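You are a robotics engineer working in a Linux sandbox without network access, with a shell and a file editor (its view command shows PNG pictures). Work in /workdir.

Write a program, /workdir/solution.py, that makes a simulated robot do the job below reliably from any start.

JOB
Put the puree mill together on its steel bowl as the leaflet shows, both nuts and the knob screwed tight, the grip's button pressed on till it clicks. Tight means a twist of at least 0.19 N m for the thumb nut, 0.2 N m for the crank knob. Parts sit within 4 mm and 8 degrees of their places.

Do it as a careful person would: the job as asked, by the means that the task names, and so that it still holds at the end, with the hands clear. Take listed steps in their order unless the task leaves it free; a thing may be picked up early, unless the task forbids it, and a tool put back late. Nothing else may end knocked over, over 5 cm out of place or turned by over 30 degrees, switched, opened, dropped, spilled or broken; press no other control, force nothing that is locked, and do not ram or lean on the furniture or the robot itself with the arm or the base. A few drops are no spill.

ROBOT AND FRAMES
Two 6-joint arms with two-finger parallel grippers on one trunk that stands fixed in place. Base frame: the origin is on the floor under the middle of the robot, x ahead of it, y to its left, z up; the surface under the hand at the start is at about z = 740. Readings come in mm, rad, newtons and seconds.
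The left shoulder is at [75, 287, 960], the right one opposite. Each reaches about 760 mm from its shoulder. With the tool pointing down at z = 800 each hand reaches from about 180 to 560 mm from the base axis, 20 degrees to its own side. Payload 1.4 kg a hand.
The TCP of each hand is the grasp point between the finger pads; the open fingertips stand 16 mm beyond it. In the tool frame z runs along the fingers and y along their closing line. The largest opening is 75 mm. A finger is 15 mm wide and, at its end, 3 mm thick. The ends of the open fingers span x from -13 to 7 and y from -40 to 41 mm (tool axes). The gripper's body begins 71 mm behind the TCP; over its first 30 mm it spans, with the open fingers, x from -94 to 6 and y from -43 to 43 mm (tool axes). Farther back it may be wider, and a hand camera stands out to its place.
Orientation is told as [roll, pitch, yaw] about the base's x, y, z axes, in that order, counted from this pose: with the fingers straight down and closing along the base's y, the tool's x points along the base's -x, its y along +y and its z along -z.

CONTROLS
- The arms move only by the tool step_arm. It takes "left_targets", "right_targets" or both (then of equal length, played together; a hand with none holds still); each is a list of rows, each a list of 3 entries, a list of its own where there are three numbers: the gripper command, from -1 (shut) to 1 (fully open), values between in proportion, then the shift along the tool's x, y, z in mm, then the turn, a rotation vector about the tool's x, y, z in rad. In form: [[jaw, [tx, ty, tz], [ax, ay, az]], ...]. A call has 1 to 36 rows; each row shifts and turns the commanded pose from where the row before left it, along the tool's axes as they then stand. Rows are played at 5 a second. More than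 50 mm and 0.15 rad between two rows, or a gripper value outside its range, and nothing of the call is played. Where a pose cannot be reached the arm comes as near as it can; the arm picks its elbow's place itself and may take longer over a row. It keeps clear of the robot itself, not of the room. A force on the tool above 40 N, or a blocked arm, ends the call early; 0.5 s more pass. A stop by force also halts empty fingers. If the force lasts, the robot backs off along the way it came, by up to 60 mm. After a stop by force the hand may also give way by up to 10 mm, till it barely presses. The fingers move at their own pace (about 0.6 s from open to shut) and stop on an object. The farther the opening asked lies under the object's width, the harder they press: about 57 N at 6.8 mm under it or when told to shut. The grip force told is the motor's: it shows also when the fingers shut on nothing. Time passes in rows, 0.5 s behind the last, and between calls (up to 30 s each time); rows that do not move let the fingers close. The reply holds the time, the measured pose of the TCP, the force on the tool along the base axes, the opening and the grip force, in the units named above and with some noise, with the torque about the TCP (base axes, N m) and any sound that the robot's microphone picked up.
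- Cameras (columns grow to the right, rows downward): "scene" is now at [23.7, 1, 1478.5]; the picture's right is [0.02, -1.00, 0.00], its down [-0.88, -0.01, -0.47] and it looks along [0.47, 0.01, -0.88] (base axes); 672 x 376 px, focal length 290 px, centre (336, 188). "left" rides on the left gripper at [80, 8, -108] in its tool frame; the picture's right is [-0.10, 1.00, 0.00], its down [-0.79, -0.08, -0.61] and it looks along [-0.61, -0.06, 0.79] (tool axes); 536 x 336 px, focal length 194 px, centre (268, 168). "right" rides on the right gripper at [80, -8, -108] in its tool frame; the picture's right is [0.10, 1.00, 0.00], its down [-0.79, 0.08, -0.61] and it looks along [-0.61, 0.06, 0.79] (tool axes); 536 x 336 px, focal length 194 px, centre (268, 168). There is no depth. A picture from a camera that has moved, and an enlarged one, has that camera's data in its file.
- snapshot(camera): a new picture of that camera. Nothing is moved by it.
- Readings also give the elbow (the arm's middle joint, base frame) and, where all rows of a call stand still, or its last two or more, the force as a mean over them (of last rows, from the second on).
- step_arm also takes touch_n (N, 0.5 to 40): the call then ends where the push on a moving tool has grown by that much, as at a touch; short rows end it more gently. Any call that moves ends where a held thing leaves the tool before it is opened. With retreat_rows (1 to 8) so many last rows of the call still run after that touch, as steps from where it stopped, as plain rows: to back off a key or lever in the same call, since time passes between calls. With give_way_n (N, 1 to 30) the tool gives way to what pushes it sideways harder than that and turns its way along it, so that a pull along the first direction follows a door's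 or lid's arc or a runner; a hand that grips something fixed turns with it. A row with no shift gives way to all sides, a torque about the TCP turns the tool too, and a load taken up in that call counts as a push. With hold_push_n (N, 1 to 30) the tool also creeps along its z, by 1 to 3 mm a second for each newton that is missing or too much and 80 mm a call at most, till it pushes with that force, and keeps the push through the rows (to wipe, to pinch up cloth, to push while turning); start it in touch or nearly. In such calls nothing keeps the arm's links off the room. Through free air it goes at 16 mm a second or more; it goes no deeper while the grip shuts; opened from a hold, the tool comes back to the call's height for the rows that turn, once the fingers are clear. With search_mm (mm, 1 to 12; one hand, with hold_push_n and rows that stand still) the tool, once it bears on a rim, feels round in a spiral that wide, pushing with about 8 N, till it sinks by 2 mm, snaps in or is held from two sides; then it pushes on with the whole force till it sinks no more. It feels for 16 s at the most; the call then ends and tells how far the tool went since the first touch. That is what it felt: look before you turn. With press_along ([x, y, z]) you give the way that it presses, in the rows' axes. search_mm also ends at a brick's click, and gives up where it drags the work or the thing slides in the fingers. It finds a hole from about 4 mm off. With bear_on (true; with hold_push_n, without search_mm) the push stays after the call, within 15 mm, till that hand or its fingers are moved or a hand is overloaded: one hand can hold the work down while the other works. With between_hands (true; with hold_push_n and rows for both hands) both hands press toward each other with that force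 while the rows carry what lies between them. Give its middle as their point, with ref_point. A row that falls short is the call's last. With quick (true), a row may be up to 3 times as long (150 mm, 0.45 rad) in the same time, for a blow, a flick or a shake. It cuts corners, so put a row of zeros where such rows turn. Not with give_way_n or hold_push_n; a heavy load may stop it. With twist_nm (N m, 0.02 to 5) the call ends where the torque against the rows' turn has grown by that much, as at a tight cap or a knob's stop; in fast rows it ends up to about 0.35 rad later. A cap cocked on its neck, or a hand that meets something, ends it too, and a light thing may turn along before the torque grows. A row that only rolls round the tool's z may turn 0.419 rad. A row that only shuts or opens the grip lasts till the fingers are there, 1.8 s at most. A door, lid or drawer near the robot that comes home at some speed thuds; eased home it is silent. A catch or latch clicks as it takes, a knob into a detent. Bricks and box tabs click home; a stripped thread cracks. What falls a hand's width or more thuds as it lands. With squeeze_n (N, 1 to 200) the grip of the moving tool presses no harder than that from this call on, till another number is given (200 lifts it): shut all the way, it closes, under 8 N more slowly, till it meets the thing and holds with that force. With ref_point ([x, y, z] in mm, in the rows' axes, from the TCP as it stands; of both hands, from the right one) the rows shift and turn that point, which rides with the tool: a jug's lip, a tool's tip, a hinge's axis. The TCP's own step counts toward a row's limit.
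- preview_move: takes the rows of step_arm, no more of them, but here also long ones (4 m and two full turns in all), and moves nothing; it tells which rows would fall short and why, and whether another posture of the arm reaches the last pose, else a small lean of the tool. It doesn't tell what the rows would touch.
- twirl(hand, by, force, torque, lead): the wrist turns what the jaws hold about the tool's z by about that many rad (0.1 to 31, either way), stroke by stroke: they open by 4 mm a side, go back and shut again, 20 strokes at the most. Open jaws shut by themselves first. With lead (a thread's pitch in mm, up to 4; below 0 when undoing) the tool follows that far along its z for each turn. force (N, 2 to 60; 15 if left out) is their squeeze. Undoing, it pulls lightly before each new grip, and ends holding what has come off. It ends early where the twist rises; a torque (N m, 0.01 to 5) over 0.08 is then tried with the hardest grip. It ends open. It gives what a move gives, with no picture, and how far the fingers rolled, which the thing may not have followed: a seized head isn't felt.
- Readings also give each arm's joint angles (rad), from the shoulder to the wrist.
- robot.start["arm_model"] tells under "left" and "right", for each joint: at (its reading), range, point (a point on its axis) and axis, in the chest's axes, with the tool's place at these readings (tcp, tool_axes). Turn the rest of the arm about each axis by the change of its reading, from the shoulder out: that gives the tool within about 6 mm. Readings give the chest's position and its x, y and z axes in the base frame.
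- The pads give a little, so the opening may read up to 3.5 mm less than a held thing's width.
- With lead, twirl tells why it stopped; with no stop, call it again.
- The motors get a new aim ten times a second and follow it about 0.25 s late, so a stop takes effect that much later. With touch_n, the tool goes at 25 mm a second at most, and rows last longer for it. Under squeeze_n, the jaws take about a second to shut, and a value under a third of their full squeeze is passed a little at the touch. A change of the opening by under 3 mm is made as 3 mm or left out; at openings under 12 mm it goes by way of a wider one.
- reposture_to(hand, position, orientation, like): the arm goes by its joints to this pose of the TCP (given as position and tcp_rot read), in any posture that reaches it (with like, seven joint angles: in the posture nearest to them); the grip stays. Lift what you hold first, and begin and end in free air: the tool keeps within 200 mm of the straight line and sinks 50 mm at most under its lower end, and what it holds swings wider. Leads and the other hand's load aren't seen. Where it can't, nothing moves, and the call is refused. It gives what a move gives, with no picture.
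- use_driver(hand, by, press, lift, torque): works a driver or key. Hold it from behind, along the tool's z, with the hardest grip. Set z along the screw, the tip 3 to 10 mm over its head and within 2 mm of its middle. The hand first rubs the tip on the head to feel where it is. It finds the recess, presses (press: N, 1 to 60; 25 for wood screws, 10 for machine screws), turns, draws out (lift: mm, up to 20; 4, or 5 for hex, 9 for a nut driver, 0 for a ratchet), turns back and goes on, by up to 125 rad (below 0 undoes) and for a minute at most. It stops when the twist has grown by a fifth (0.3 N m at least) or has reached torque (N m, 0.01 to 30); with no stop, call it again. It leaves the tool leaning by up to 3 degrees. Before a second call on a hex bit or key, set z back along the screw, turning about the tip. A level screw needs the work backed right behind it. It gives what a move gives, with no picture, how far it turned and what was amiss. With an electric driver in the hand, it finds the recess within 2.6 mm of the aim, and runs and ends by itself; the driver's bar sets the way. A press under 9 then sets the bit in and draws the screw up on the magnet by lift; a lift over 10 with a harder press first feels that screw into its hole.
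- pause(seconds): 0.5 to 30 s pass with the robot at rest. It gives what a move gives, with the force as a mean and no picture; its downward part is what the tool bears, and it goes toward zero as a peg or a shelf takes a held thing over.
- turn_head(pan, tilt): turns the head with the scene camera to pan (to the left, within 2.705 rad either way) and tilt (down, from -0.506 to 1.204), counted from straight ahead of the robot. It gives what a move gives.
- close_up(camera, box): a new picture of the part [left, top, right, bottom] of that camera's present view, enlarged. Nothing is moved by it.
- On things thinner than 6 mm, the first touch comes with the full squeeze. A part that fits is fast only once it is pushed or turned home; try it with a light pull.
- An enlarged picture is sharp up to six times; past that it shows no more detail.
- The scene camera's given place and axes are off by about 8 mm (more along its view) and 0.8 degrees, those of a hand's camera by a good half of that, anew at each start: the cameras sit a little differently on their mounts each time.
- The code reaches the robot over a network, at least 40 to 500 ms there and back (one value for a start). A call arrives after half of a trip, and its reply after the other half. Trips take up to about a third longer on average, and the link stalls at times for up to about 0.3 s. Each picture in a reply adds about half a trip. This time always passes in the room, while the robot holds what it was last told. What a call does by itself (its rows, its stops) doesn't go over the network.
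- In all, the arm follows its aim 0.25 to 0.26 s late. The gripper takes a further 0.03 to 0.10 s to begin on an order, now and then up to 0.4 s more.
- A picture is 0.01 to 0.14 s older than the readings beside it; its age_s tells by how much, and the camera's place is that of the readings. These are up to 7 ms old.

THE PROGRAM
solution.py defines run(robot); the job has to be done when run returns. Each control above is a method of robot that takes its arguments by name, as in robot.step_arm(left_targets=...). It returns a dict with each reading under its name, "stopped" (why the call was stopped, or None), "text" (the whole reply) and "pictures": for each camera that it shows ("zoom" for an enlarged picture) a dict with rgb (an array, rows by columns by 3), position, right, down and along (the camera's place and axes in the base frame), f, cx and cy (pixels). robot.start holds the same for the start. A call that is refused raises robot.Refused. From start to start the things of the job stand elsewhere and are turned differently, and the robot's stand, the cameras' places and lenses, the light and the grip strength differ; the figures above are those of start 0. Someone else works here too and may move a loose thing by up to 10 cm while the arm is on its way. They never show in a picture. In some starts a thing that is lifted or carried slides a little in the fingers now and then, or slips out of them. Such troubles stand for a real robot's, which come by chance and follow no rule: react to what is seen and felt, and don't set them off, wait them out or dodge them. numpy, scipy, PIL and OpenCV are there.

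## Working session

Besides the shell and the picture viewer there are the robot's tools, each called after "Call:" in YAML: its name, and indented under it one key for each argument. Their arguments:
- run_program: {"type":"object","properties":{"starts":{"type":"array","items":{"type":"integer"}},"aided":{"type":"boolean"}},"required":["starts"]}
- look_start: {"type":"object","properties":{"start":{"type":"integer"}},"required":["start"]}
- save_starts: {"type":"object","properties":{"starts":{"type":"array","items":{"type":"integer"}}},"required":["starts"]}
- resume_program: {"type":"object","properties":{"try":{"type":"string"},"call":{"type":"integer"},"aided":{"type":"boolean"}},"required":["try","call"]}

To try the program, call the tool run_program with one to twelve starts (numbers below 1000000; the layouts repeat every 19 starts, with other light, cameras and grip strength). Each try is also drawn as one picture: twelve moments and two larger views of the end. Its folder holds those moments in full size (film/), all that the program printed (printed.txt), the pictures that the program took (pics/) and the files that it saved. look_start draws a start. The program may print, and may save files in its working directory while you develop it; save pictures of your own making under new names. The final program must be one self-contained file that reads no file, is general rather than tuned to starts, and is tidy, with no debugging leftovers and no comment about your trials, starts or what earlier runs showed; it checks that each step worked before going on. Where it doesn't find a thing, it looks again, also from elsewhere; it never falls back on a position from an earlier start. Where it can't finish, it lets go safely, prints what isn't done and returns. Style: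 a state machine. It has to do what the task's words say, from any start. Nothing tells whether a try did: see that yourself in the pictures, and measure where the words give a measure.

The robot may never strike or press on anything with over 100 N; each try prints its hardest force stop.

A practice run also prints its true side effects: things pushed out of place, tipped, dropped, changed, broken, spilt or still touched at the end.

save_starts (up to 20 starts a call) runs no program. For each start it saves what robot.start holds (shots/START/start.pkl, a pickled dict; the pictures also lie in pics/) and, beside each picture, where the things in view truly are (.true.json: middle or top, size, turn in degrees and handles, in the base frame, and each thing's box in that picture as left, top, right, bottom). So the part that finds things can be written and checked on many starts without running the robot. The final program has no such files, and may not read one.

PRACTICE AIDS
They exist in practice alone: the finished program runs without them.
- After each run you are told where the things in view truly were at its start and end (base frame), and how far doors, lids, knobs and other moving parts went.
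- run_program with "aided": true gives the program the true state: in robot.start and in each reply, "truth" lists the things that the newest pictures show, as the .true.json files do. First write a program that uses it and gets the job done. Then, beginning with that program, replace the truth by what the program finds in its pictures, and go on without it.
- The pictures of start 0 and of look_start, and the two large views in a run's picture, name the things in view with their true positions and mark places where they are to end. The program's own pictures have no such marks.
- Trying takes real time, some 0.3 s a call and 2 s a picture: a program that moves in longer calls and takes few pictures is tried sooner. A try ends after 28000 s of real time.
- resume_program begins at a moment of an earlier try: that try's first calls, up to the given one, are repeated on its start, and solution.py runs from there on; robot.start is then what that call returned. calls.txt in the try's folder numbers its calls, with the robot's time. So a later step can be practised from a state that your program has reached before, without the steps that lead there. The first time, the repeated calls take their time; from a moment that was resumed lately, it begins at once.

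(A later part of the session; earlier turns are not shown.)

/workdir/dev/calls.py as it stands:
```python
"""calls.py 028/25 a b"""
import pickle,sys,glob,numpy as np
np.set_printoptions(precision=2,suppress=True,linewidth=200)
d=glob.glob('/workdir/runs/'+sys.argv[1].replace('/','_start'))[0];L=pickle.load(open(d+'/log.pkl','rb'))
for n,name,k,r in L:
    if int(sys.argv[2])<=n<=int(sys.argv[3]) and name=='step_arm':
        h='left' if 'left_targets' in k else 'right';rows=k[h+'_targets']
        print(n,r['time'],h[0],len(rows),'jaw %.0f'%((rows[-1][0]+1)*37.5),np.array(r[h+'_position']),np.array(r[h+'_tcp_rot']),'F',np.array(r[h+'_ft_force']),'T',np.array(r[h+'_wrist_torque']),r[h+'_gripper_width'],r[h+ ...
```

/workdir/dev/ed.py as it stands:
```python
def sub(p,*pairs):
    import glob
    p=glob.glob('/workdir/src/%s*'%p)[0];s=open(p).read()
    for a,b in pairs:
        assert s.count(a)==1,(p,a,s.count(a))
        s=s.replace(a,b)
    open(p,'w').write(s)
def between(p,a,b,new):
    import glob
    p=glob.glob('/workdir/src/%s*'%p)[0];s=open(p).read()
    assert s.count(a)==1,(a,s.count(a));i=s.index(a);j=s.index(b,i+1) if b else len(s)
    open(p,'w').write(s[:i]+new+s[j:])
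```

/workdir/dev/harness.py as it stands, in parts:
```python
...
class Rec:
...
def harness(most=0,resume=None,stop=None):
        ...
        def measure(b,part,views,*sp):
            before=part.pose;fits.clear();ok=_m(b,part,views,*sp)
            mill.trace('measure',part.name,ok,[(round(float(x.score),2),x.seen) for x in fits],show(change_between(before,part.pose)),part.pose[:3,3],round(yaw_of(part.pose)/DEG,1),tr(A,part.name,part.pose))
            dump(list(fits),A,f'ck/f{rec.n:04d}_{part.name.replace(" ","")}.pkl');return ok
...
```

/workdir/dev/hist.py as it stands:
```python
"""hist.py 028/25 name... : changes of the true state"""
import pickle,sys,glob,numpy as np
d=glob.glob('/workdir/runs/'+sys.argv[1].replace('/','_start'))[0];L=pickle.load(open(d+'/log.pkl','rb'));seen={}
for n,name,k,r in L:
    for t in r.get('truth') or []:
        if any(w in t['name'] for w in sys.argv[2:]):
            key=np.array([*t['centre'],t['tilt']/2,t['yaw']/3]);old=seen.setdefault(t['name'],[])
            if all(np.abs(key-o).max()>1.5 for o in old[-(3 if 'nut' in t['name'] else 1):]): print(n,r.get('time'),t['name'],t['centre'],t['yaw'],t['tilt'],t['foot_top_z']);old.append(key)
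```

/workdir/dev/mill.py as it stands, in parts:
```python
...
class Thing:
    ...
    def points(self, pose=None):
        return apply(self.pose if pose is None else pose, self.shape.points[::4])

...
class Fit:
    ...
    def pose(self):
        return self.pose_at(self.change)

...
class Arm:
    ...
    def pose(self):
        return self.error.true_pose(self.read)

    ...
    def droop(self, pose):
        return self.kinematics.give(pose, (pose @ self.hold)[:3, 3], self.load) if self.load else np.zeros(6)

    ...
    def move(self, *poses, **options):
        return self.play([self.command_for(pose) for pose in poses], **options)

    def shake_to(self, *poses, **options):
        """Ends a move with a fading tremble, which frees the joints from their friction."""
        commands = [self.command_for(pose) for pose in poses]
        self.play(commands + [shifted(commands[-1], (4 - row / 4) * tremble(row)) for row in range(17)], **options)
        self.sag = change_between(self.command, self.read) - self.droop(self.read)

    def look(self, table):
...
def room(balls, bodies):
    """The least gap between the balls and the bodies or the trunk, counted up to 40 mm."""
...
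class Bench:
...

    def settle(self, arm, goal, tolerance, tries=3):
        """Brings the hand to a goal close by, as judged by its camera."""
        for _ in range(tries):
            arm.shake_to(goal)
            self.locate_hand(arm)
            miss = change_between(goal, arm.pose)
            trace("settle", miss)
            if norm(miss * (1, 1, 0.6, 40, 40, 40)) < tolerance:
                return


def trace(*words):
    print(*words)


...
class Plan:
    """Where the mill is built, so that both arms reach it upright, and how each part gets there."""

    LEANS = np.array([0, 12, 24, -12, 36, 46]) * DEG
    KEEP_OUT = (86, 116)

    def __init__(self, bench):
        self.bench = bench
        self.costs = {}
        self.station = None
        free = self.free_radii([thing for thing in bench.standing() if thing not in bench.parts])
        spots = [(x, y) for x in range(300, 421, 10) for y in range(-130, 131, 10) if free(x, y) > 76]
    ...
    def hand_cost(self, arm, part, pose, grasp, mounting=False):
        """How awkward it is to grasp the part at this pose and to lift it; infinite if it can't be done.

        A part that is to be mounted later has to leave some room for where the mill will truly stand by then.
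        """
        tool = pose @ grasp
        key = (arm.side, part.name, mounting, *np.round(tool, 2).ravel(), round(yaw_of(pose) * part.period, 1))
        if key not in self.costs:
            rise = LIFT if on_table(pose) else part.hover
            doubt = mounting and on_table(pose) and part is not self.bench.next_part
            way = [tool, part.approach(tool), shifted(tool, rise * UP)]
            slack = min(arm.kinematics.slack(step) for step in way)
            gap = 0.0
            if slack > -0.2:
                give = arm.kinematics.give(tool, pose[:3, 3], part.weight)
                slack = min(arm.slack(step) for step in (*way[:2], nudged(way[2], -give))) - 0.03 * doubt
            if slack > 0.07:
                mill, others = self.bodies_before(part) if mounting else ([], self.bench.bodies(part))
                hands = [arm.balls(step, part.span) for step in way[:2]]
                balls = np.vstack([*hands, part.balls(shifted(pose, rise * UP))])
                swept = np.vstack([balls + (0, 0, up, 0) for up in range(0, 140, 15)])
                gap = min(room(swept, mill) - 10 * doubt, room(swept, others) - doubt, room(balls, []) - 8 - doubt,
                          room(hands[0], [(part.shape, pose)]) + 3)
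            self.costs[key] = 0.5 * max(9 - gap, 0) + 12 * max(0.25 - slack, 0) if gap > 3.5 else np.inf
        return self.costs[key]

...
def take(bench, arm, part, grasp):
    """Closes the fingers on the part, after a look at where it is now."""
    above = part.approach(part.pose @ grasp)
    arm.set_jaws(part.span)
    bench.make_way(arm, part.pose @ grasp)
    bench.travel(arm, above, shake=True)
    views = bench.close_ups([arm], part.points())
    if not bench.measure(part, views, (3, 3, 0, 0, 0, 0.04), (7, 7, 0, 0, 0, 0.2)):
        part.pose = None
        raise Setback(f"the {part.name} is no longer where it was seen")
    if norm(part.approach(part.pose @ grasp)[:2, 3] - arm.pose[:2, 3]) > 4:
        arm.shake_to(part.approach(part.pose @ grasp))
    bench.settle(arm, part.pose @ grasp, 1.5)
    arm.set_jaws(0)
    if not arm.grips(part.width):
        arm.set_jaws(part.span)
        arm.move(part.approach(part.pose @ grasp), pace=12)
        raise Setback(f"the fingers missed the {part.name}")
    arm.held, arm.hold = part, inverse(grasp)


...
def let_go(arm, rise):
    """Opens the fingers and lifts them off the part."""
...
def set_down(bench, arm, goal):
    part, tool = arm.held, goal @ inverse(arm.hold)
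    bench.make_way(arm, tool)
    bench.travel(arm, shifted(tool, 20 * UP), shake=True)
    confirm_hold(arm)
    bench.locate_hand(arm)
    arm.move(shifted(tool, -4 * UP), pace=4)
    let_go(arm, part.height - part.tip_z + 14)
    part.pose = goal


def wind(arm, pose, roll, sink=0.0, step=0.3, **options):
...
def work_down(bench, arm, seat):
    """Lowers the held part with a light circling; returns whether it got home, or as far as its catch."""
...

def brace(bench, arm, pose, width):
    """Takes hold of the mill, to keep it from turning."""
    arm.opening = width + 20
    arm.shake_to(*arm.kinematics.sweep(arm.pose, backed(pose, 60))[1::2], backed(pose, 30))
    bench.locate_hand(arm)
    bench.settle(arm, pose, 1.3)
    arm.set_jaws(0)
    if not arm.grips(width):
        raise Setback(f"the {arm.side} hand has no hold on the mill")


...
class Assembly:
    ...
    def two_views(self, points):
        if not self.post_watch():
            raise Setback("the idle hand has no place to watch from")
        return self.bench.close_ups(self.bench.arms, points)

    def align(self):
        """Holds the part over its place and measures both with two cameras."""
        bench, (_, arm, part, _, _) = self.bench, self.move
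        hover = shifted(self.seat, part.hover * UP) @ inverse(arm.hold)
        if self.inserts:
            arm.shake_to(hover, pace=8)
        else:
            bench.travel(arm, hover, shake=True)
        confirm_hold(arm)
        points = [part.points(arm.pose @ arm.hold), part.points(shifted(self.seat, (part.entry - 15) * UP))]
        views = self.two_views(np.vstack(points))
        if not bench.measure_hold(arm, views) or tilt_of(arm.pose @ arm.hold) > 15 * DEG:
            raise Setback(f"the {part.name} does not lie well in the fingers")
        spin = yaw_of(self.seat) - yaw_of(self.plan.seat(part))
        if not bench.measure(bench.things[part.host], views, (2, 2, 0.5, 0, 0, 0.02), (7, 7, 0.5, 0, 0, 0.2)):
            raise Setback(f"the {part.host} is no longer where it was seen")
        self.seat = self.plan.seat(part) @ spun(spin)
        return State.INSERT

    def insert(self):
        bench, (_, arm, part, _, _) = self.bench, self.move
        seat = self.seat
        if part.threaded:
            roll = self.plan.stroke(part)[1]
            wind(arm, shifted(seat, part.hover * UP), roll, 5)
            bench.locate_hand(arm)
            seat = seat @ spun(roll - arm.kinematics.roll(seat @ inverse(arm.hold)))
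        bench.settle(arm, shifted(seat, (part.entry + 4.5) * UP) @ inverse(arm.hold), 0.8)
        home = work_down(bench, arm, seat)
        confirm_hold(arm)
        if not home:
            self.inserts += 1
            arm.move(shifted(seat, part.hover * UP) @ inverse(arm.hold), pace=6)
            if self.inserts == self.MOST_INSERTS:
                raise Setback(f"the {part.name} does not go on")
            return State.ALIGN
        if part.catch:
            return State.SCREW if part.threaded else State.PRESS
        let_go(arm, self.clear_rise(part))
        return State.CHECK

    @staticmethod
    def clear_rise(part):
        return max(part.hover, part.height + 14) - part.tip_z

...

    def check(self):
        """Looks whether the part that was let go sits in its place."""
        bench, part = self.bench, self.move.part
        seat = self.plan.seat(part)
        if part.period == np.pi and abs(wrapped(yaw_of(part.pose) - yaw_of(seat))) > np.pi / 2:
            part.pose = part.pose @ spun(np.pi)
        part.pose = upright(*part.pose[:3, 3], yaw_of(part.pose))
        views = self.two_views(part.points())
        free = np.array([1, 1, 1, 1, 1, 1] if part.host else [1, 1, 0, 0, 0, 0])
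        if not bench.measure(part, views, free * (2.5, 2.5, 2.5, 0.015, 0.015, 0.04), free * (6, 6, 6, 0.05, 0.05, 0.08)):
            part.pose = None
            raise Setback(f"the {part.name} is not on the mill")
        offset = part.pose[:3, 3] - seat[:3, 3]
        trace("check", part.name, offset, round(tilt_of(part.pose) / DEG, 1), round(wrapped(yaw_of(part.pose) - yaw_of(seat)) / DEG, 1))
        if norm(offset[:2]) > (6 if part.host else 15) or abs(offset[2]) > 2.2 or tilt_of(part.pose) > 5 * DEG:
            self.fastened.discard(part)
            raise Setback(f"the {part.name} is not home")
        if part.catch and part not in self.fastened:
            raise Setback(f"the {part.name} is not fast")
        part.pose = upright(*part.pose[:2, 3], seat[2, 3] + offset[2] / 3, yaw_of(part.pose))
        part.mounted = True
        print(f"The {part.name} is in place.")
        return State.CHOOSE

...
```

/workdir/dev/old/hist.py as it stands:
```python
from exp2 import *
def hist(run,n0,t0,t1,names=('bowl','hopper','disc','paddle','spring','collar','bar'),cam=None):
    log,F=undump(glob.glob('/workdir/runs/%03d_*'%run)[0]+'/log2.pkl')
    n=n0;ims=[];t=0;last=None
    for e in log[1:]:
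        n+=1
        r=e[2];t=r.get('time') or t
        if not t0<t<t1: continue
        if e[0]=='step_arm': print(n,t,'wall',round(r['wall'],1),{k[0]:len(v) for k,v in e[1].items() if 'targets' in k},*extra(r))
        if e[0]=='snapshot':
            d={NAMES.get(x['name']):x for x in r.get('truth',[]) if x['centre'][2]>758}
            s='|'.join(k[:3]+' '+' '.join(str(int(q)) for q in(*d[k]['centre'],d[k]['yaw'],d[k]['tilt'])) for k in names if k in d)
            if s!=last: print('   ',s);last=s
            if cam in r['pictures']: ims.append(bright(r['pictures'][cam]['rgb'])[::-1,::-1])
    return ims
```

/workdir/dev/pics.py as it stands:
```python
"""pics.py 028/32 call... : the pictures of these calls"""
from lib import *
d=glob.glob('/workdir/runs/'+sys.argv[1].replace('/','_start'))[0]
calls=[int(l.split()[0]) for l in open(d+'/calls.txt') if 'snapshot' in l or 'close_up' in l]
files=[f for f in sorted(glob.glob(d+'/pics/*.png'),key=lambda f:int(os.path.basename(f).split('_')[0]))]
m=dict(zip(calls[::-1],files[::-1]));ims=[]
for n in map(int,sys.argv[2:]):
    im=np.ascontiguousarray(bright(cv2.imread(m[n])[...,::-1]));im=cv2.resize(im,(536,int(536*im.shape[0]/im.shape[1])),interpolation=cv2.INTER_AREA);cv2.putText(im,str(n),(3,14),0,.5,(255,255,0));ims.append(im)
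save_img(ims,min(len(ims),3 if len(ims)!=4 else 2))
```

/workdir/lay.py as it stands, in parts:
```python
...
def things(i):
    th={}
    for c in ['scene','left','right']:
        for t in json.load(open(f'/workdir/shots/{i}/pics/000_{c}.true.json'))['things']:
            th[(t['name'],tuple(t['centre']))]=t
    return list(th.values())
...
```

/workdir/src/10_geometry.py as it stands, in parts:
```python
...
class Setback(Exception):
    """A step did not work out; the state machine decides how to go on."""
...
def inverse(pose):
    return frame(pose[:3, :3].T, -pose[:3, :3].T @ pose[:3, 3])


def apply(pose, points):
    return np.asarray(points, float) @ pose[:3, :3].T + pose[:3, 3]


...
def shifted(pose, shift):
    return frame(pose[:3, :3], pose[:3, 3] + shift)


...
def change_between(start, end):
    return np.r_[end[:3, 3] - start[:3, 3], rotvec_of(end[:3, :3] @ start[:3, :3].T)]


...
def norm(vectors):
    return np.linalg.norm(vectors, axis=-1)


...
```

```bash
cd /workdir/dev && python3 - <<'E'
from ed import *
sub('70',("[0, 12, 24, -12, 36, 46]","[0, 12, 24, -12, -24, 36, 46]"),
("room(balls, []) - 8 - doubt,\n                          room(hands[0]","room(np.vstack(hands), []) - 8 - doubt,\n                          room(hands[0]"))
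sub('50',("        self.sag = change_between(self.command, self.read) - self.droop(self.read)\n",
"""        news = change_between(self.command, self.read) - self.droop(self.read) - self.sag
        self.sag = self.sag + news * np.interp(norm(news[:3]), (2.5, 7), (0.55, 0.9))
"""))
sub('60',("def settle(self, arm, goal, tolerance, tries=3):","def settle(self, arm, goal, tolerance):"),
("for _ in range(tries):","for attempt in range(3):"),
("(1, 1, 0.6, 40, 40, 40)) < tolerance:","(1, 1, 0.5, 40, 40, 40)) < tolerance + 0.7 * attempt:"))
sub('80',('''    arm.move(shifted(tool, -4 * UP), pace=4)
    let_go''','''    arm.move(shifted(tool, -4 * UP), pace=4)
    if arm.pose[2, 3] > tool[2, 3] + 7:
        arm.move(shifted(tool, LIFT * UP), pace=8)
        raise Setback(f"the {part.name} does not come down to the table")
    let_go'''),("bench.settle(arm, part.pose @ grasp, 1.5)","bench.settle(arm, part.pose @ grasp, 1.8)"))
sub('90',("@ inverse(arm.hold), 0.8)\n        home = work_down(bench, arm, seat)","@ inverse(arm.hold), 1.0)\n        home = (lower_disc if part.name == \"disc\" else work_down)(bench, arm, seat)"),
('''        seat = self.plan.seat(part)
        if part.period''','''        if part.host and part.host != "bowl":
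            self.find_hopper(part)
        seat = self.plan.seat(part)
        if part.period'''),
('''    def check(self):''','''    def find_hopper(self, part):
        """Follows the mill, with the part that lies on it, if the work has shifted it."""
        hopper = self.bench.things["hopper"]
        before = hopper.pose
        if not self.bench.measure(hopper, self.two_views(hopper.points()), (2, 2, 0.5, 0, 0, 0.02), (9, 9, 0.5, 0, 0, 0.3)):
            raise Setback("the hopper is no longer where it was seen")
        part.pose = shifted(part.pose, apply(hopper.pose @ inverse(before), part.pose[:3, 3]) - part.pose[:3, 3])

    def check(self):'''))
sub('80',('''def brace(bench''','''def lower_disc(bench, arm, seat):
    """Stops a little short of the seat, so that the disc slides home by itself and isn't wedged in the cone."""
    arm.move(shifted(seat, 6 * UP) @ inverse(arm.hold), pace=5)
    return (arm.pose @ arm.hold)[2, 3] < seat[2, 3] + 16


def brace(bench'''))
E
python3 mock.py 20 21 22 23 24 25 26 27 28 29 > a.txt 2>&1 & python3 mock.py 30 31 32 33 34 35 36 37 38 > b.txt 2>&1; wait; cat a.txt b.txt | sed -E 's/ [LR]:[a-z]+>[-0-9,]+/./g'
cat > ../solution.py <<'E'
import sys; sys.path.insert(0,'/workdir/dev')
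from harness import *
run=harness(most=2)
E
```

```text
20 cpu21 t371 [340. -70.]...... Setback: the disc is not home. Setback: the disc is not home. Not done: disc, paddle, spring, collar, bar, left nut, right nut, cran
21 cpu24 t317 [340. -80.].... Setback: the disc is not home. Setback: the disc is not home. Not done: disc, paddle, spring, collar, bar, left nut, right nut, cran
22 cpu19 t358 [350. -60.]...... Setback: the disc is not home. Setback: the disc is not home. Not done: disc, paddle, spring, collar, bar, left nut, right nut, cran
23 cpu13 t358 [340. -70.]..... Setback: the disc is not home. Setback: the disc is not home. Not done: disc, paddle, spring, collar, bar, left nut, right nut, cran
24 cpu30 t330 [370. -40.]..... Setback: the disc is not home. Setback: the disc is not home. Not done: disc, paddle, spring, collar, bar, left nut, right nut, cran
25 cpu17 t291 [350. -70.]... Setback: the disc is not home. Setback: the disc is not home. Not done: disc, paddle, spring, collar, bar, left nut, right nut, cran
26 cpu31 t337 [360. -60.]..... Setback: the disc is not home. Setback: the disc is not home. Not done: disc, paddle, spring, collar, bar, left nut, right nut, cran
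27 cpu20 t333 [380. -90.]..... Setback: the disc is not home. Setback: the disc is not home. Not done: disc, paddle, spring, collar, bar, left nut, right nut, cran
28 cpu14 t333 [350. -80.]....(c8 l46 r0.8,0.9). Setback: the disc is not home. Setback: the disc is not home. Not done: disc, paddle, spring, collar, bar, left nut, right nut, cran
29 cpu20 t256 [350. -80.].(c8 l46 r-1.4,-0.6). Setback: the disc is not home. Setback: the disc is not home. Not done: disc, paddle, spring, collar, bar, left nut, right nut, cran
30 cpu33 t341 [360.  50.]..... Setback: the disc is not home. Setback: the disc is not home. Not done: disc, paddle, spring, collar, bar, left nut, right nut, cran
31 cpu30 t348 [350.  50.]..... Setback: the disc is not home. Setback: the disc is not home. Not done: disc, paddle, spring, collar, bar, left nut, right nut, cran
32 cpu19 t318 [340. -70.].... Setback: the disc is not home. Setback: the disc is not home. Not done: disc, paddle, spring, collar, bar, left nut, right nut, cran
33 cpu35 t339 [380.  40.]..... Setback: the disc is not home. Setback: the disc is not home. Not done: disc, paddle, spring, collar, bar, left nut, right nut, cran
34 cpu16 t346 [370. -80.]..... Setback: the disc is not home. Setback: the disc is not home. Not done: disc, paddle, spring, collar, bar, left nut, right nut, cran
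35 cpu30 t337 [340.  70.]..... Setback: the disc is not home. Setback: the disc is not home. Not done: disc, paddle, spring, collar, bar, left nut, right nut, cran
36 cpu23 t328 [360. -40.]..... Setback: the disc is not home. Setback: the disc is not home. Not done: disc, paddle, spring, collar, bar, left nut, right nut, cran
37 cpu17 t310 [360.  50.]....(c7 l36 r-0.0,-0.8) Setback: the disc is not home. Setback: the disc is not home. Not done: disc, paddle, spring, collar, bar, left nut, right nut, cran
38 cpu30 t280 [350.  50.]... Setback: the disc is not home. Setback: the disc is not home. Not done: disc, paddle, spring, collar, bar, left nut, right nut, cran
```

```bash
cd /workdir/dev && python3 - <<'E'
from ed import *
sub('90',('''        let_go(arm, self.clear_rise(part))
        return State.CHECK

    @staticmethod''','''        let_go(arm, self.clear_rise(part))
        part.pose = seat
        return State.CHECK

    @staticmethod'''))
E
cat > mocks.sh <<'E'
cd /workdir/dev; python3 mock.py 20 21 22 23 24 25 26 27 28 29 > a.txt 2>&1 & python3 mock.py 30 31 32 33 34 35 36 37 38 > b.txt 2>&1; wait; cat a.txt b.txt | sed -E 's/ [LR]:[a-z]+>[-0-9,]+/./g; s/ cpu[0-9]+//; s/\[[^]]*\]//' | tr '\n' ';'
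E
sh mocks.sh
```

```text
20 t1015 ......;21 t1016 ....;22 t1015 ......;23 t1048 .....;24 t1006 ..... R:crank(c11 l0 r-1.8,-1.4);25 t958 ...;26 t1007 .....;27 t1004 .....;28 t1016 ....(c8 l46 r0.8,0.9).;29 t940 .(c8 l46 r-1.4,-0.6).;30 t1025 .....;31 t1043 .....;32 t975 ....;33 t1012 .....;34 t1020 .....;35 t1008 .....;36 t1006 .....;37 t976 ....(c7 l36 r-0.0,-0.8);38 t969 ...;
```

Call:
run_program:
  starts: [22,25,29,38]
  aided: true

```text
start 22: the program ran to its end; ended at 148 s after 76 calls; force stops 0; side effects: none; picture: runs/033_start22/film.png
truly, at the start (base frame, mm): mill bowl middle [513.0, -78.0, 777.0], turned 92.0 degrees; mill hopper middle [600.0, 189.0, 782.0], turned -112.0 degrees; sieve disc middle [623.0, -251.0, 757.0], turned -93.0 degrees; mill paddle middle [548.0, -437.0, 788.0], turned -21.0 degrees; mill spring middle [407.0, -171.0, 747.0], turned -1.0 degrees; thrust collar middle [438.0, -390.0, 743.0], turned -74.0 degrees; cross bar middle [431.0, 134.0, 757.0], turned -101.0 degrees; mill crank middle [635.0, 15.0, 767.0], turned -71.0 degrees; wooden grip middle [401.0, -107.0, 757.0], turned 163.0 degrees; thumb nut middle [356.0, -45.0, 747.0], turned 58.0 degrees; thumb nut middle [353.0, 92.0, 747.0], turned 28.0 degrees; crank knob middle [326.0, -187.0, 747.0], turned 61.0 degrees; grip button middle [627.0, -338.0, 747.0], turned -105.0 degrees; bar rest middle [431.0, 134.0, 747.0], turned -101.0 degrees
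truly, at the end (base frame, mm): mill bowl middle [513.0, -78.0, 777.0], turned 92.0 degrees; mill hopper middle [600.0, 189.0, 782.0], turned -112.0 degrees; sieve disc middle [623.0, -251.0, 757.0], turned -93.0 degrees; mill paddle middle [548.0, -437.0, 788.0], turned -21.0 degrees; mill spring middle [407.0, -171.0, 747.0], turned -1.0 degrees; thrust collar middle [438.0, -390.0, 743.0], turned -74.0 degrees; cross bar middle [431.0, 134.0, 757.0], turned -101.0 degrees; mill crank middle [635.0, 15.0, 767.0], turned -71.0 degrees; wooden grip middle [401.0, -107.0, 757.0], turned 163.0 degrees; thumb nut middle [396.0, -300.0, 747.0], turned 25.0 degrees; thumb nut middle [353.0, 92.0, 747.0], turned 28.0 degrees; crank knob middle [326.0, -187.0, 747.0], turned 61.0 degrees; grip button middle [627.0, -338.0, 747.0], turned -105.0 degrees; bar rest middle [431.0, 134.0, 747.0], turned -101.0 degrees; leaflet middle [826.0, -111.0, 873.0], turned -90.0 degrees
[44 t74] Setback: the grip is no longer where it was seen.
[60 t111] Setback: the grip is no longer where it was seen.
[76 t148] Setback: the grip is no longer where it was seen.
end call 76 t148 mounted 0 cpu 29

start 25: the program ran to its end; ended at 659 s after 360 calls; force stops 2, the hardest at 115 N; side effects: none; picture: runs/033_start25/film.png
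truly, at the start (base frame, mm): mill bowl middle [546.0, 11.0, 777.0], turned -14.0 degrees; mill hopper middle [568.0, 311.0, 782.0], turned 98.0 degrees; sieve disc middle [576.0, -170.0, 757.0], turned 131.0 degrees; mill paddle middle [582.0, -412.0, 788.0], turned -3.0 degrees; mill spring middle [409.0, 110.0, 747.0], turned -75.0 degrees; thrust collar middle [480.0, -290.0, 743.0], turned 92.0 degrees; cross bar middle [362.0, 207.0, 757.0], turned -91.0 degrees; mill crank middle [341.0, 46.0, 767.0], turned -78.0 degrees; wooden grip middle [369.0, -349.0, 757.0], turned 87.0 degrees; thumb nut middle [387.0, -32.0, 747.0], turned 43.0 degrees; thumb nut middle [454.0, -346.0, 747.0], turned -147.0 degrees; crank knob middle [635.0, -292.0, 747.0], turned 54.0 degrees; grip button middle [456.0, -181.0, 747.0], turned 146.0 degrees; bar rest middle [362.0, 207.0, 747.0], turned -91.0 degrees
truly, at the end (base frame, mm): mill bowl middle [382.0, -65.0, 777.0], turned -63.0 degrees; mill hopper middle [381.0, -66.0, 842.0], turned 90.0 degrees; sieve disc middle [380.0, -66.0, 820.0], turned -153.0 degrees; mill paddle middle [380.0, -65.0, 854.0], turned 65.0 degrees; mill spring middle [380.0, -66.0, 851.0], turned -126.0 degrees; thrust collar middle [381.0, -65.0, 862.0], turned -166.0 degrees; cross bar middle [380.0, -66.0, 869.0], turned -90.0 degrees; mill crank middle [402.0, 370.0, 767.0], turned -59.0 degrees; wooden grip middle [369.0, -349.0, 757.0], turned 87.0 degrees; thumb nut middle [381.0, 20.0, 885.0], turned 135.0 degrees; thumb nut middle [454.0, -346.0, 747.0], turned -147.0 degrees; grip button middle [456.0, -181.0, 747.0], turned 146.0 degrees; bar rest middle [362.0, 207.0, 747.0], turned -91.0 degrees
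[315 t569] Setback: the right arm stopped: stopped in row 5 (right hand): the force on the tool passed its limit at 41 N (the readings are from after the stop); the commanded pose is now the measured one.
[344 t624] Setback: the right arm stopped: stopped in row 9 (right hand): the force on the tool passed its limit at 115 N (the readings are from after the stop); the commanded pose is now the measured one.
[360 t659] Setback: the left nut is no longer where it was seen.
end call 360 t659 mounted 7 cpu 89

start 29: the program ran to its end; ended at 220 s after 85 calls; force stops 0; side effects: none; picture: runs/033_start29/film.png
truly, at the start (base frame, mm): mill bowl middle [365.0, -78.0, 777.0], turned 15.0 degrees; mill hopper middle [458.0, 196.0, 782.0], turned -105.0 degrees; sieve disc middle [600.0, -426.0, 757.0], turned -70.0 degrees; mill paddle middle [350.0, -556.0, 788.0], turned 170.0 degrees; mill spring middle [226.0, -282.0, 747.0], turned -11.0 degrees; thrust collar middle [559.0, -143.0, 743.0], turned -48.0 degrees; cross bar middle [293.0, 125.0, 757.0], turned -84.0 degrees; mill crank middle [445.0, -289.0, 767.0], turned 34.0 degrees; wooden grip middle [390.0, -399.0, 757.0], turned 83.0 degrees; thumb nut middle [235.0, -154.0, 747.0], turned -121.0 degrees; thumb nut middle [288.0, -197.0, 747.0], turned 168.0 degrees; crank knob middle [336.0, -340.0, 747.0], turned 156.0 degrees; grip button middle [219.0, -340.0, 747.0], turned -30.0 degrees; bar rest middle [293.0, 125.0, 747.0], turned -84.0 degrees
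truly, at the end (base frame, mm): mill bowl middle [365.0, -78.0, 777.0], turned 15.0 degrees; mill hopper middle [458.0, 196.0, 782.0], turned -105.0 degrees; sieve disc middle [600.0, -426.0, 757.0], turned -70.0 degrees; mill paddle middle [350.0, -556.0, 788.0], turned 170.0 degrees; thrust collar middle [559.0, -143.0, 743.0], turned -48.0 degrees; cross bar middle [349.0, 360.0, 743.0], turned 31.0 degrees; mill crank middle [445.0, -289.0, 767.0], turned 34.0 degrees; wooden grip middle [390.0, -399.0, 757.0], turned 83.0 degrees; thumb nut middle [235.0, -154.0, 747.0], turned -121.0 degrees; thumb nut middle [288.0, -197.0, 747.0], turned 168.0 degrees; crank knob middle [336.0, -340.0, 747.0], turned 156.0 degrees; bar rest middle [293.0, 125.0, 747.0], turned -84.0 degrees
[49 t102] Setback: the left nut is no longer where it was seen.
[67 t161] Setback: the left nut is no longer where it was seen.
[85 t220] Setback: the left nut is no longer where it was seen.
end call 85 t220 mounted 0 cpu 51

start 38: the program ran to its end; ended at 267 s after 110 calls; force stops 0; side effects: none; picture: runs/033_start38/film.png
truly, at the start (base frame, mm): mill bowl middle [409.0, 15.0, 777.0], turned -110.0 degrees; mill hopper middle [498.0, 348.0, 782.0], turned -159.0 degrees; sieve disc middle [540.0, -158.0, 757.0], turned 81.0 degrees; mill paddle middle [549.0, -321.0, 788.0], turned -41.0 degrees; mill spring middle [216.0, -21.0, 747.0], turned 135.0 degrees; thrust collar middle [404.0, -171.0, 743.0], turned 120.0 degrees; cross bar middle [261.0, 206.0, 757.0], turned -125.0 degrees; mill crank middle [310.0, -121.0, 767.0], turned -83.0 degrees; wooden grip middle [220.0, -223.0, 757.0], turned -119.0 degrees; thumb nut middle [387.0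, 147.0, 747.0], turned -9.0 degrees; thumb nut middle [514.0, 171.0, 747.0], turned -157.0 degrees; crank knob middle [233.0, -377.0, 747.0], turned 168.0 degrees; grip button middle [325.0, -198.0, 747.0], turned -38.0 degrees; bar rest middle [261.0, 206.0, 747.0], turned -125.0 degrees
truly, at the end (base frame, mm): mill bowl middle [409.0, 15.0, 777.0], turned -110.0 degrees; mill hopper middle [498.0, 348.0, 782.0], turned -159.0 degrees; sieve disc middle [540.0, -158.0, 757.0], turned 81.0 degrees; mill paddle middle [549.0, -321.0, 788.0], turned -41.0 degrees; mill spring middle [438.0, -271.0, 747.0], turned 113.0 degrees; thrust collar middle [381.0, -239.0, 743.0], turned 121.0 degrees; cross bar middle [261.0, 206.0, 757.0], turned -125.0 degrees; mill crank middle [406.0, -321.0, 767.0], turned -60.0 degrees; wooden grip middle [220.0, -223.0, 757.0], turned -119.0 degrees; thumb nut middle [387.0, 147.0, 747.0], turned -9.0 degrees; thumb nut middle [514.0, 171.0, 747.0], turned -157.0 degrees; crank knob middle [233.0, -377.0, 747.0], turned 168.0 degrees; grip button middle [325.0, -198.0, 747.0], turned -38.0 degrees; bar rest middle [261.0, 206.0, 747.0], turned -125.0 degrees; leaflet middle [749.0, 81.0, 873.0], turned -92.0 degrees
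[78 t172] Setback: the right nut is no longer where it was seen.
[94 t219] Setback: the right nut is no longer where it was seen.
[110 t266] Setback: the right nut is no longer where it was seen.
end call 110 t266 mounted 0 cpu 47
```

```bash
cd /workdir/runs; cat > ../dev/tr.sh <<'E'
# tr.sh 033/22 from to
awk -v a=$2 -v b=$3 '$1>=a && $1<=b' /workdir/runs/$(echo $1 | sed 's,/,_start,')/trace.txt | grep -v "likely\|find \|fingers${4:+\\|$4}" | sed -E 's/ +/ /g; s/\[ /[/g' | cut -c1-200
E
sh ../dev/tr.sh 033/22 39 44; echo; sh ../dev/tr.sh 033/29 41 49; echo; sh ../dev/tr.sh 033/38 70 78;echo;  sh ../dev/tr.sh 033/25 275 360 settle; cd ../dev; python3 hist.py 033/38 collar
```

```text
40 66 == CHOOSE
40 66 == RELOCATE right grip 2.7 [387.4 0.52 765.06 -0.04 -0. -0.42 0. ] [375.93 0. 765.06 -0. -0. -0.42 -0. ]
43 74 look right 519 [-1.45 -0.98 1.51 -0.37 0.04 -0. ]
44 74 measure grip False [(0.32, 328), (0.32, 328)] [0. 0. 0. 0. 0. 0.] [400.57 -107.08 740. ] -3.0 T[401.0, -107.0] z[740.0, 774.0] yaw163.0 tilt0
44 74 ## Setback: the grip is no longer where it was seen.
44 74 == RECOVER

42 83 == CHOOSE
42 83 == RELOCATE left left nut 8.1 [483.04 -1.19 759.43 -1.32 0. -0.8 0. ] [328.16 0.01 759.43 -0.27 0. -0.8 0. ]
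48 102 look left NOMATCH [0. 0. 0. 0. 0. 0.]
49 102 measure left nut False [(0.0, 0), (0.0, 0)] [0. 0. 0. 0. 0. 0.] [233.34 -152.77 740. ] -9.0 T[235.0, -154.0] z[740.0, 754.0] yaw-121.0 tilt0
49 102 ## Setback: the left nut is no longer where it was seen.
49 102 == RECOVER

72 159 == CHOOSE
72 159 == RELOCATE right right nut 3.7 [550.53 0.93 761.06 0.58 0. -0.42 -0. ] [271.99 -0.05 761.06 -0.48 -0. -0.42 -0. ]
77 172 look right 122 [0.56 -2.87 -1.03 -1. -0.61 -0.24]
78 172 measure right nut False [(0.0, 0), (0.0, 0)] [0. 0. 0. 0. 0. 0.] [387.34 146.81 740. ] -3.0 T[387.0, 147.0] z[740.0, 754.0] yaw-9.0 tilt0
78 172 ## Setback: the right nut is no longer where it was seen.
78 172 == RECOVER

275 494 look right 59 [-0.33 -1.01 -0.64 0.13 -0.13 0.11]
276 494 measure hopper True [(0.66, 1407)] [0.15 -0.41 -0.33 0. -0. 0.58] [362.35 -49.22 799.88] 90.3 T[361.0, -49.0] z[800.0, 884.0] yaw91.0 tilt0
277 494 look left 189 [0.18 0.2 0.23 -0.02 0.05 -0.01]
279 494 look right 60 [0.72 1.1 0.67 -0.15 0.16 -0.11]
280 494 measure bar True [(0.72, 691)] [0.81 0.66 0. -0.1 0.08 0.31] [363.16 -48.55 865.88] 90.1 T[362.0, -49.0] z[866.0, 872.0] yaw-89.0 tilt0
280 494 check bar [0.81 0.66 0. ] 0.1 -0.3
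280 494 ## The bar is in place.
280 494 == CHOOSE
280 494 == FETCH left left nut 0.7 [380. -0. 760. 0. 0. 0. 0.] [400.55 -0.72 891.88 -0.85 0. 0. -0. ]
284 509 look left 598 [-0.01 -0.44 1.36 -0.05 0.1 -0.03]
285 509 measure left nut True [(0.77, 229)] [1.97 -1.29 0. 0. -0. -0. ] [441.97 298.71 740. ] 30.0 T[436.0, 299.0] z[740.0, 754.0] yaw81.0 tilt0
287 514 look left 580 [-0.02 0.13 -0.33 0. -0.03 0.06]
288 516 grips left True 26 24.4 54.0
289 517 == ALIGN left left nut
291 526 grips left True 26 24.4 54.6
292 526 look left 211 [-0.32 -0.37 -0.81 0.01 -0.06 0.03]
294 526 look right 71 [0.47 0.44 0.77 -0.12 0.13 0. ]
295 526 hold left nut True [(0.68, 256)] [0.09 -0.39 -0.4 0.02 -0.17 0. ] [362.11 35.62 896.95] -59.5 T[360.0, 36.0] z[896.0, 911.0] yaw-9.0 tilt0
295 526 measure hopper True [(0.63, 714)] [0.28 0.15 0.45 0. 0. -0.32] [362.63 -49.07 800.33] 90.0 T[361.0, -49.0] z[800.0, 884.0] yaw91.0 tilt0
295 526 == INSERT left left nut
297 531 look left 198 [-1.11 -1.28 -1.74 0.04 0.01 -0.19]
299 535 look left 195 [1.13 1.03 0.74 -0.1 -0.13 0.3 ]
301 540 look left 192 [-0.09 0.14 -0.01 -0.05 0.08 -0.06]
302 543 down 4.1 5.7
303 547 down 2.6 5.0
303 547 grips left True 26 24.4 53.6
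303 547 == SCREW left left nut
305 553 look right 87 [-0.11 -0.04 0.77 0.01 -0.14 -0.16]
307 558 look right 98 [-0.03 -0.94 0.04 -0.45 -0.2 -0.27]
309 562 look right 113 [0.43 -1.66 0.61 0. 0.13 -0.1 ]
315 569 ## Setback: the right arm stopped: stopped in row 5 (right hand): the force on the tool passed its limit at 41 N (the readings are from after the stop); the commanded pose is now the measured 
315 569 == RECOVER
324 581 == SEARCH
324 581 == CHOOSE
324 581 == FETCH left left nut 0.7 [401.69 -0.72 897.29 -0.03 -0. -0.01 -0. ] [403.05 -0.72 892.33 -0.89 0. 0. 0. ]
330 602 look left 228 [-0.42 -0.24 -0.21 -0.01 -0.05 -0. ]
331 602 measure left nut True [(0.63, 229)] [0.17 -1.01 0.01 0. -0. 0. ] [362.95 34.9 877.3 ] 92.3 T[360.0, 35.0] z[878.0, 892.0] yaw140.0 tilt0
333 606 look left 204 [0.04 -0.02 0.19 0.11 0.04 -0. ]
334 608 grips left True 26 24.6 54.4
334 608 == SCREW left left nut
338 615 look right NOMATCH [0. 0. 0. 0. 0. 0.]
344 624 ## Setback: the right arm stopped: stopped in row 9 (right hand): the force on the tool passed its limit at 115 N (the readings are from after the stop); the commanded pose is now the measured
344 624 == RECOVER
353 636 == SEARCH
353 636 == CHOOSE
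353 636 == FETCH left left nut 1.0 [402.89 -0.72 898.5 -0.02 -0. -0.01 0. ] [426.85 -0.72 892.33 -0.87 0. 0. -0. ]
359 659 look left 236 [-0.2 0.07 -0.42 -0.05 0.01 -0.1 ]
360 659 measure left nut False [(0.11, 229), (0.14, 205)] [0. 0. 0. 0. 0. 0.] [363.21 34.46 878.5 ] 92.4 T[381.0, 20.0] z[878.0, 892.0] yaw135.0 tilt0
360 659 ## Setback: the left nut is no longer where it was seen.
360 659 == FINISH left left nut
1 3.2 thrust collar [404.0, -171.0, 743.0] 120.0 0 [740.0, 746.0]
66 146.5 thrust collar [401.0, -171.0, 765.0] 120.0 0 [762.0, 768.0]
67 152.2 thrust collar [377.0, -239.0, 762.0] 121.0 0 [759.0, 765.0]
69 155.2 thrust collar [380.0, -239.0, 743.0] 121.0 0 [740.0, 746.0]
```

```bash
cd /workdir/dev; python3 calls.py 033/25 303 315; python3 calls.py 033/25 334 344; python3 - <<'E'
import subprocess,cv2,numpy as np
ims=[]
for a in (['033/22','43','44'],['033/29','48'],['033/38','77'],['033/25','305','309','338']):
    subprocess.run(['python3','pics.py',*a]);im=cv2.imread('/workdir/m.png');ims+=[im[:,i:i+536] for i in range(0,im.shape[1],536)]
ims+=[ims[0]*0]*(9-len(ims))
cv2.imwrite('/workdir/m.png',cv2.resize(np.vstack([np.hstack(ims[i:i+3]) for i in (0,3,6)]),None,fx=.8,fy=.8,interpolation=cv2.INTER_AREA))
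E
```

```text
303 546.6 l 13 jaw 0 [362.7  32.5 899.3] [-0.04  0.    1.19] F [-1.8  1.3 -0.9] T [0.06 0.19 0.  ] 24.4 53.6  
304 553.3 r 30 jaw 50 [ 364.6 -162.9  891. ] [-0.02 -0.75  1.62] F [-1.1 -0.7 -0.3] T [-0.01  0.   -0.01] 50.0 0.1  
306 557.8 r 18 jaw 50 [ 365.7 -157.7  881. ] [-0.02 -0.72  1.58] F [-0.9 -8.6 10.9] T [-0.05  0.26  0.27] 50.1 0.4  
308 562.4 r 18 jaw 50 [ 365.9 -156.2  880.1] [ 0.01 -0.73  1.57] F [ -2.4 -15.3  19.4] T [-0.01  0.54  0.47] 50.3 0.8  
310 564.2 r 18 jaw 50 [ 360.5 -161.6  878.9] [ 0.03 -0.69  1.54] F [-1.5 -1.2  1.6] T [-0.13  0.1   0.01] 50.0 0.0  stopped in row 5 (right hand): the force on the tool passed its limit 
311 565.0 l 1 jaw 0 [361.9  32.9 899.9] [-0.04  0.    1.19] F [-1.1  0.5 -0.4] T [-0.05 -0.02 -0.02] 24.4 54.3  
312 566.0 l 1 jaw 42 [362.7  32.8 900.1] [-0.04  0.01  1.19] F [ 0.5 -0.1  0.1] T [ 0.03 -0.01  0.01] 42.3 0.1  
313 567.2 l 3 jaw 42 [362.1  33.2 920. ] [-0.03  0.    1.19] F [-1.5  1.4 -1.1] T [-0.01 -0.05 -0.01] 42.3 0.0  
314 568.0 r 1 jaw 50 [ 361.8 -161.1  879.1] [ 0.02 -0.7   1.55] F [-1.5 -1.1  1.8] T [-0.11  0.07  0.  ] 50.0 0.6  
315 569.0 r 2 jaw 50 [ 365.7 -148.1  892.3] [-0.06 -0.83  1.74] F [-6.9  2.  -0.6] T [-0.03  0.02 -0.04] 50.0 0.1  
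334 607.8 l 1 jaw 0 [356.6  29.7 899.3] [-0.   -0.04 -0.64] F [ 2.3 -1.6  1.2] T [0.03 0.   0.05] 24.6 54.4  
335 608.7 r 1 jaw 75 [ 217.2 -141.7  970.3] [ 0.04 -0.8   0.79] F [ 0.5 -0.3  1. ] T [ 0.01  0.02 -0.01] 75.0 0.1  
336 609.5 r 1 jaw 75 [ 217.2 -141.7  970.3] [ 0.04 -0.8   0.79] F [ 0.2 -1.2  1.2] T [0.   0.01 0.01] 75.0 0.1  
337 615.1 r 25 jaw 50 [ 363.1 -129.   877.1] [-0.08 -0.84  1.71] F [-0.9  0.4  1.8] T [-0.02  0.01  0.  ] 50.0 0.0  
339 618.5 r 18 jaw 50 [ 377.7 -132.2  885.3] [-0.15 -0.81  1.7 ] F [-2.3 -0.3 -1.1] T [ 0.06 -0.01 -0.05] 50.0 0.6  stopped in row 9 (right hand): the force on the tool passed its limit 
340 619.3 l 1 jaw 0 [363.1  18.2 899. ] [-0.03 -0.09 -0.64] F [ 0.9 -0.7  0. ] T [-0.01  0.07  0.04] 24.6 53.9  
341 620.3 l 1 jaw 42 [361.4  18.7 898.3] [-0.03 -0.09 -0.64] F [ 0.8 -1.3  0.8] T [-0.1  -0.03  0.  ] 41.6 0.1  
342 621.5 l 3 jaw 42 [358.3  21.8 920.6] [-0.03 -0.07 -0.64] F [-1.7  1.6 -0.5] T [-0.07  0.01  0.  ] 41.6 0.0  
343 622.3 r 1 jaw 50 [ 377.8 -132.4  885.2] [-0.15 -0.81  1.7 ] F [-1.7 -0.5 -0.1] T [0.03 0.   0.03] 50.0 0.2  
344 624.0 r 6 jaw 50 [ 348.  -184.5  905.3] [ 0.04 -0.74  1.55] F [ 1.9  1.3 -1.7] T [ 0.   -0.02 -0.06] 50.0 0.1  
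```

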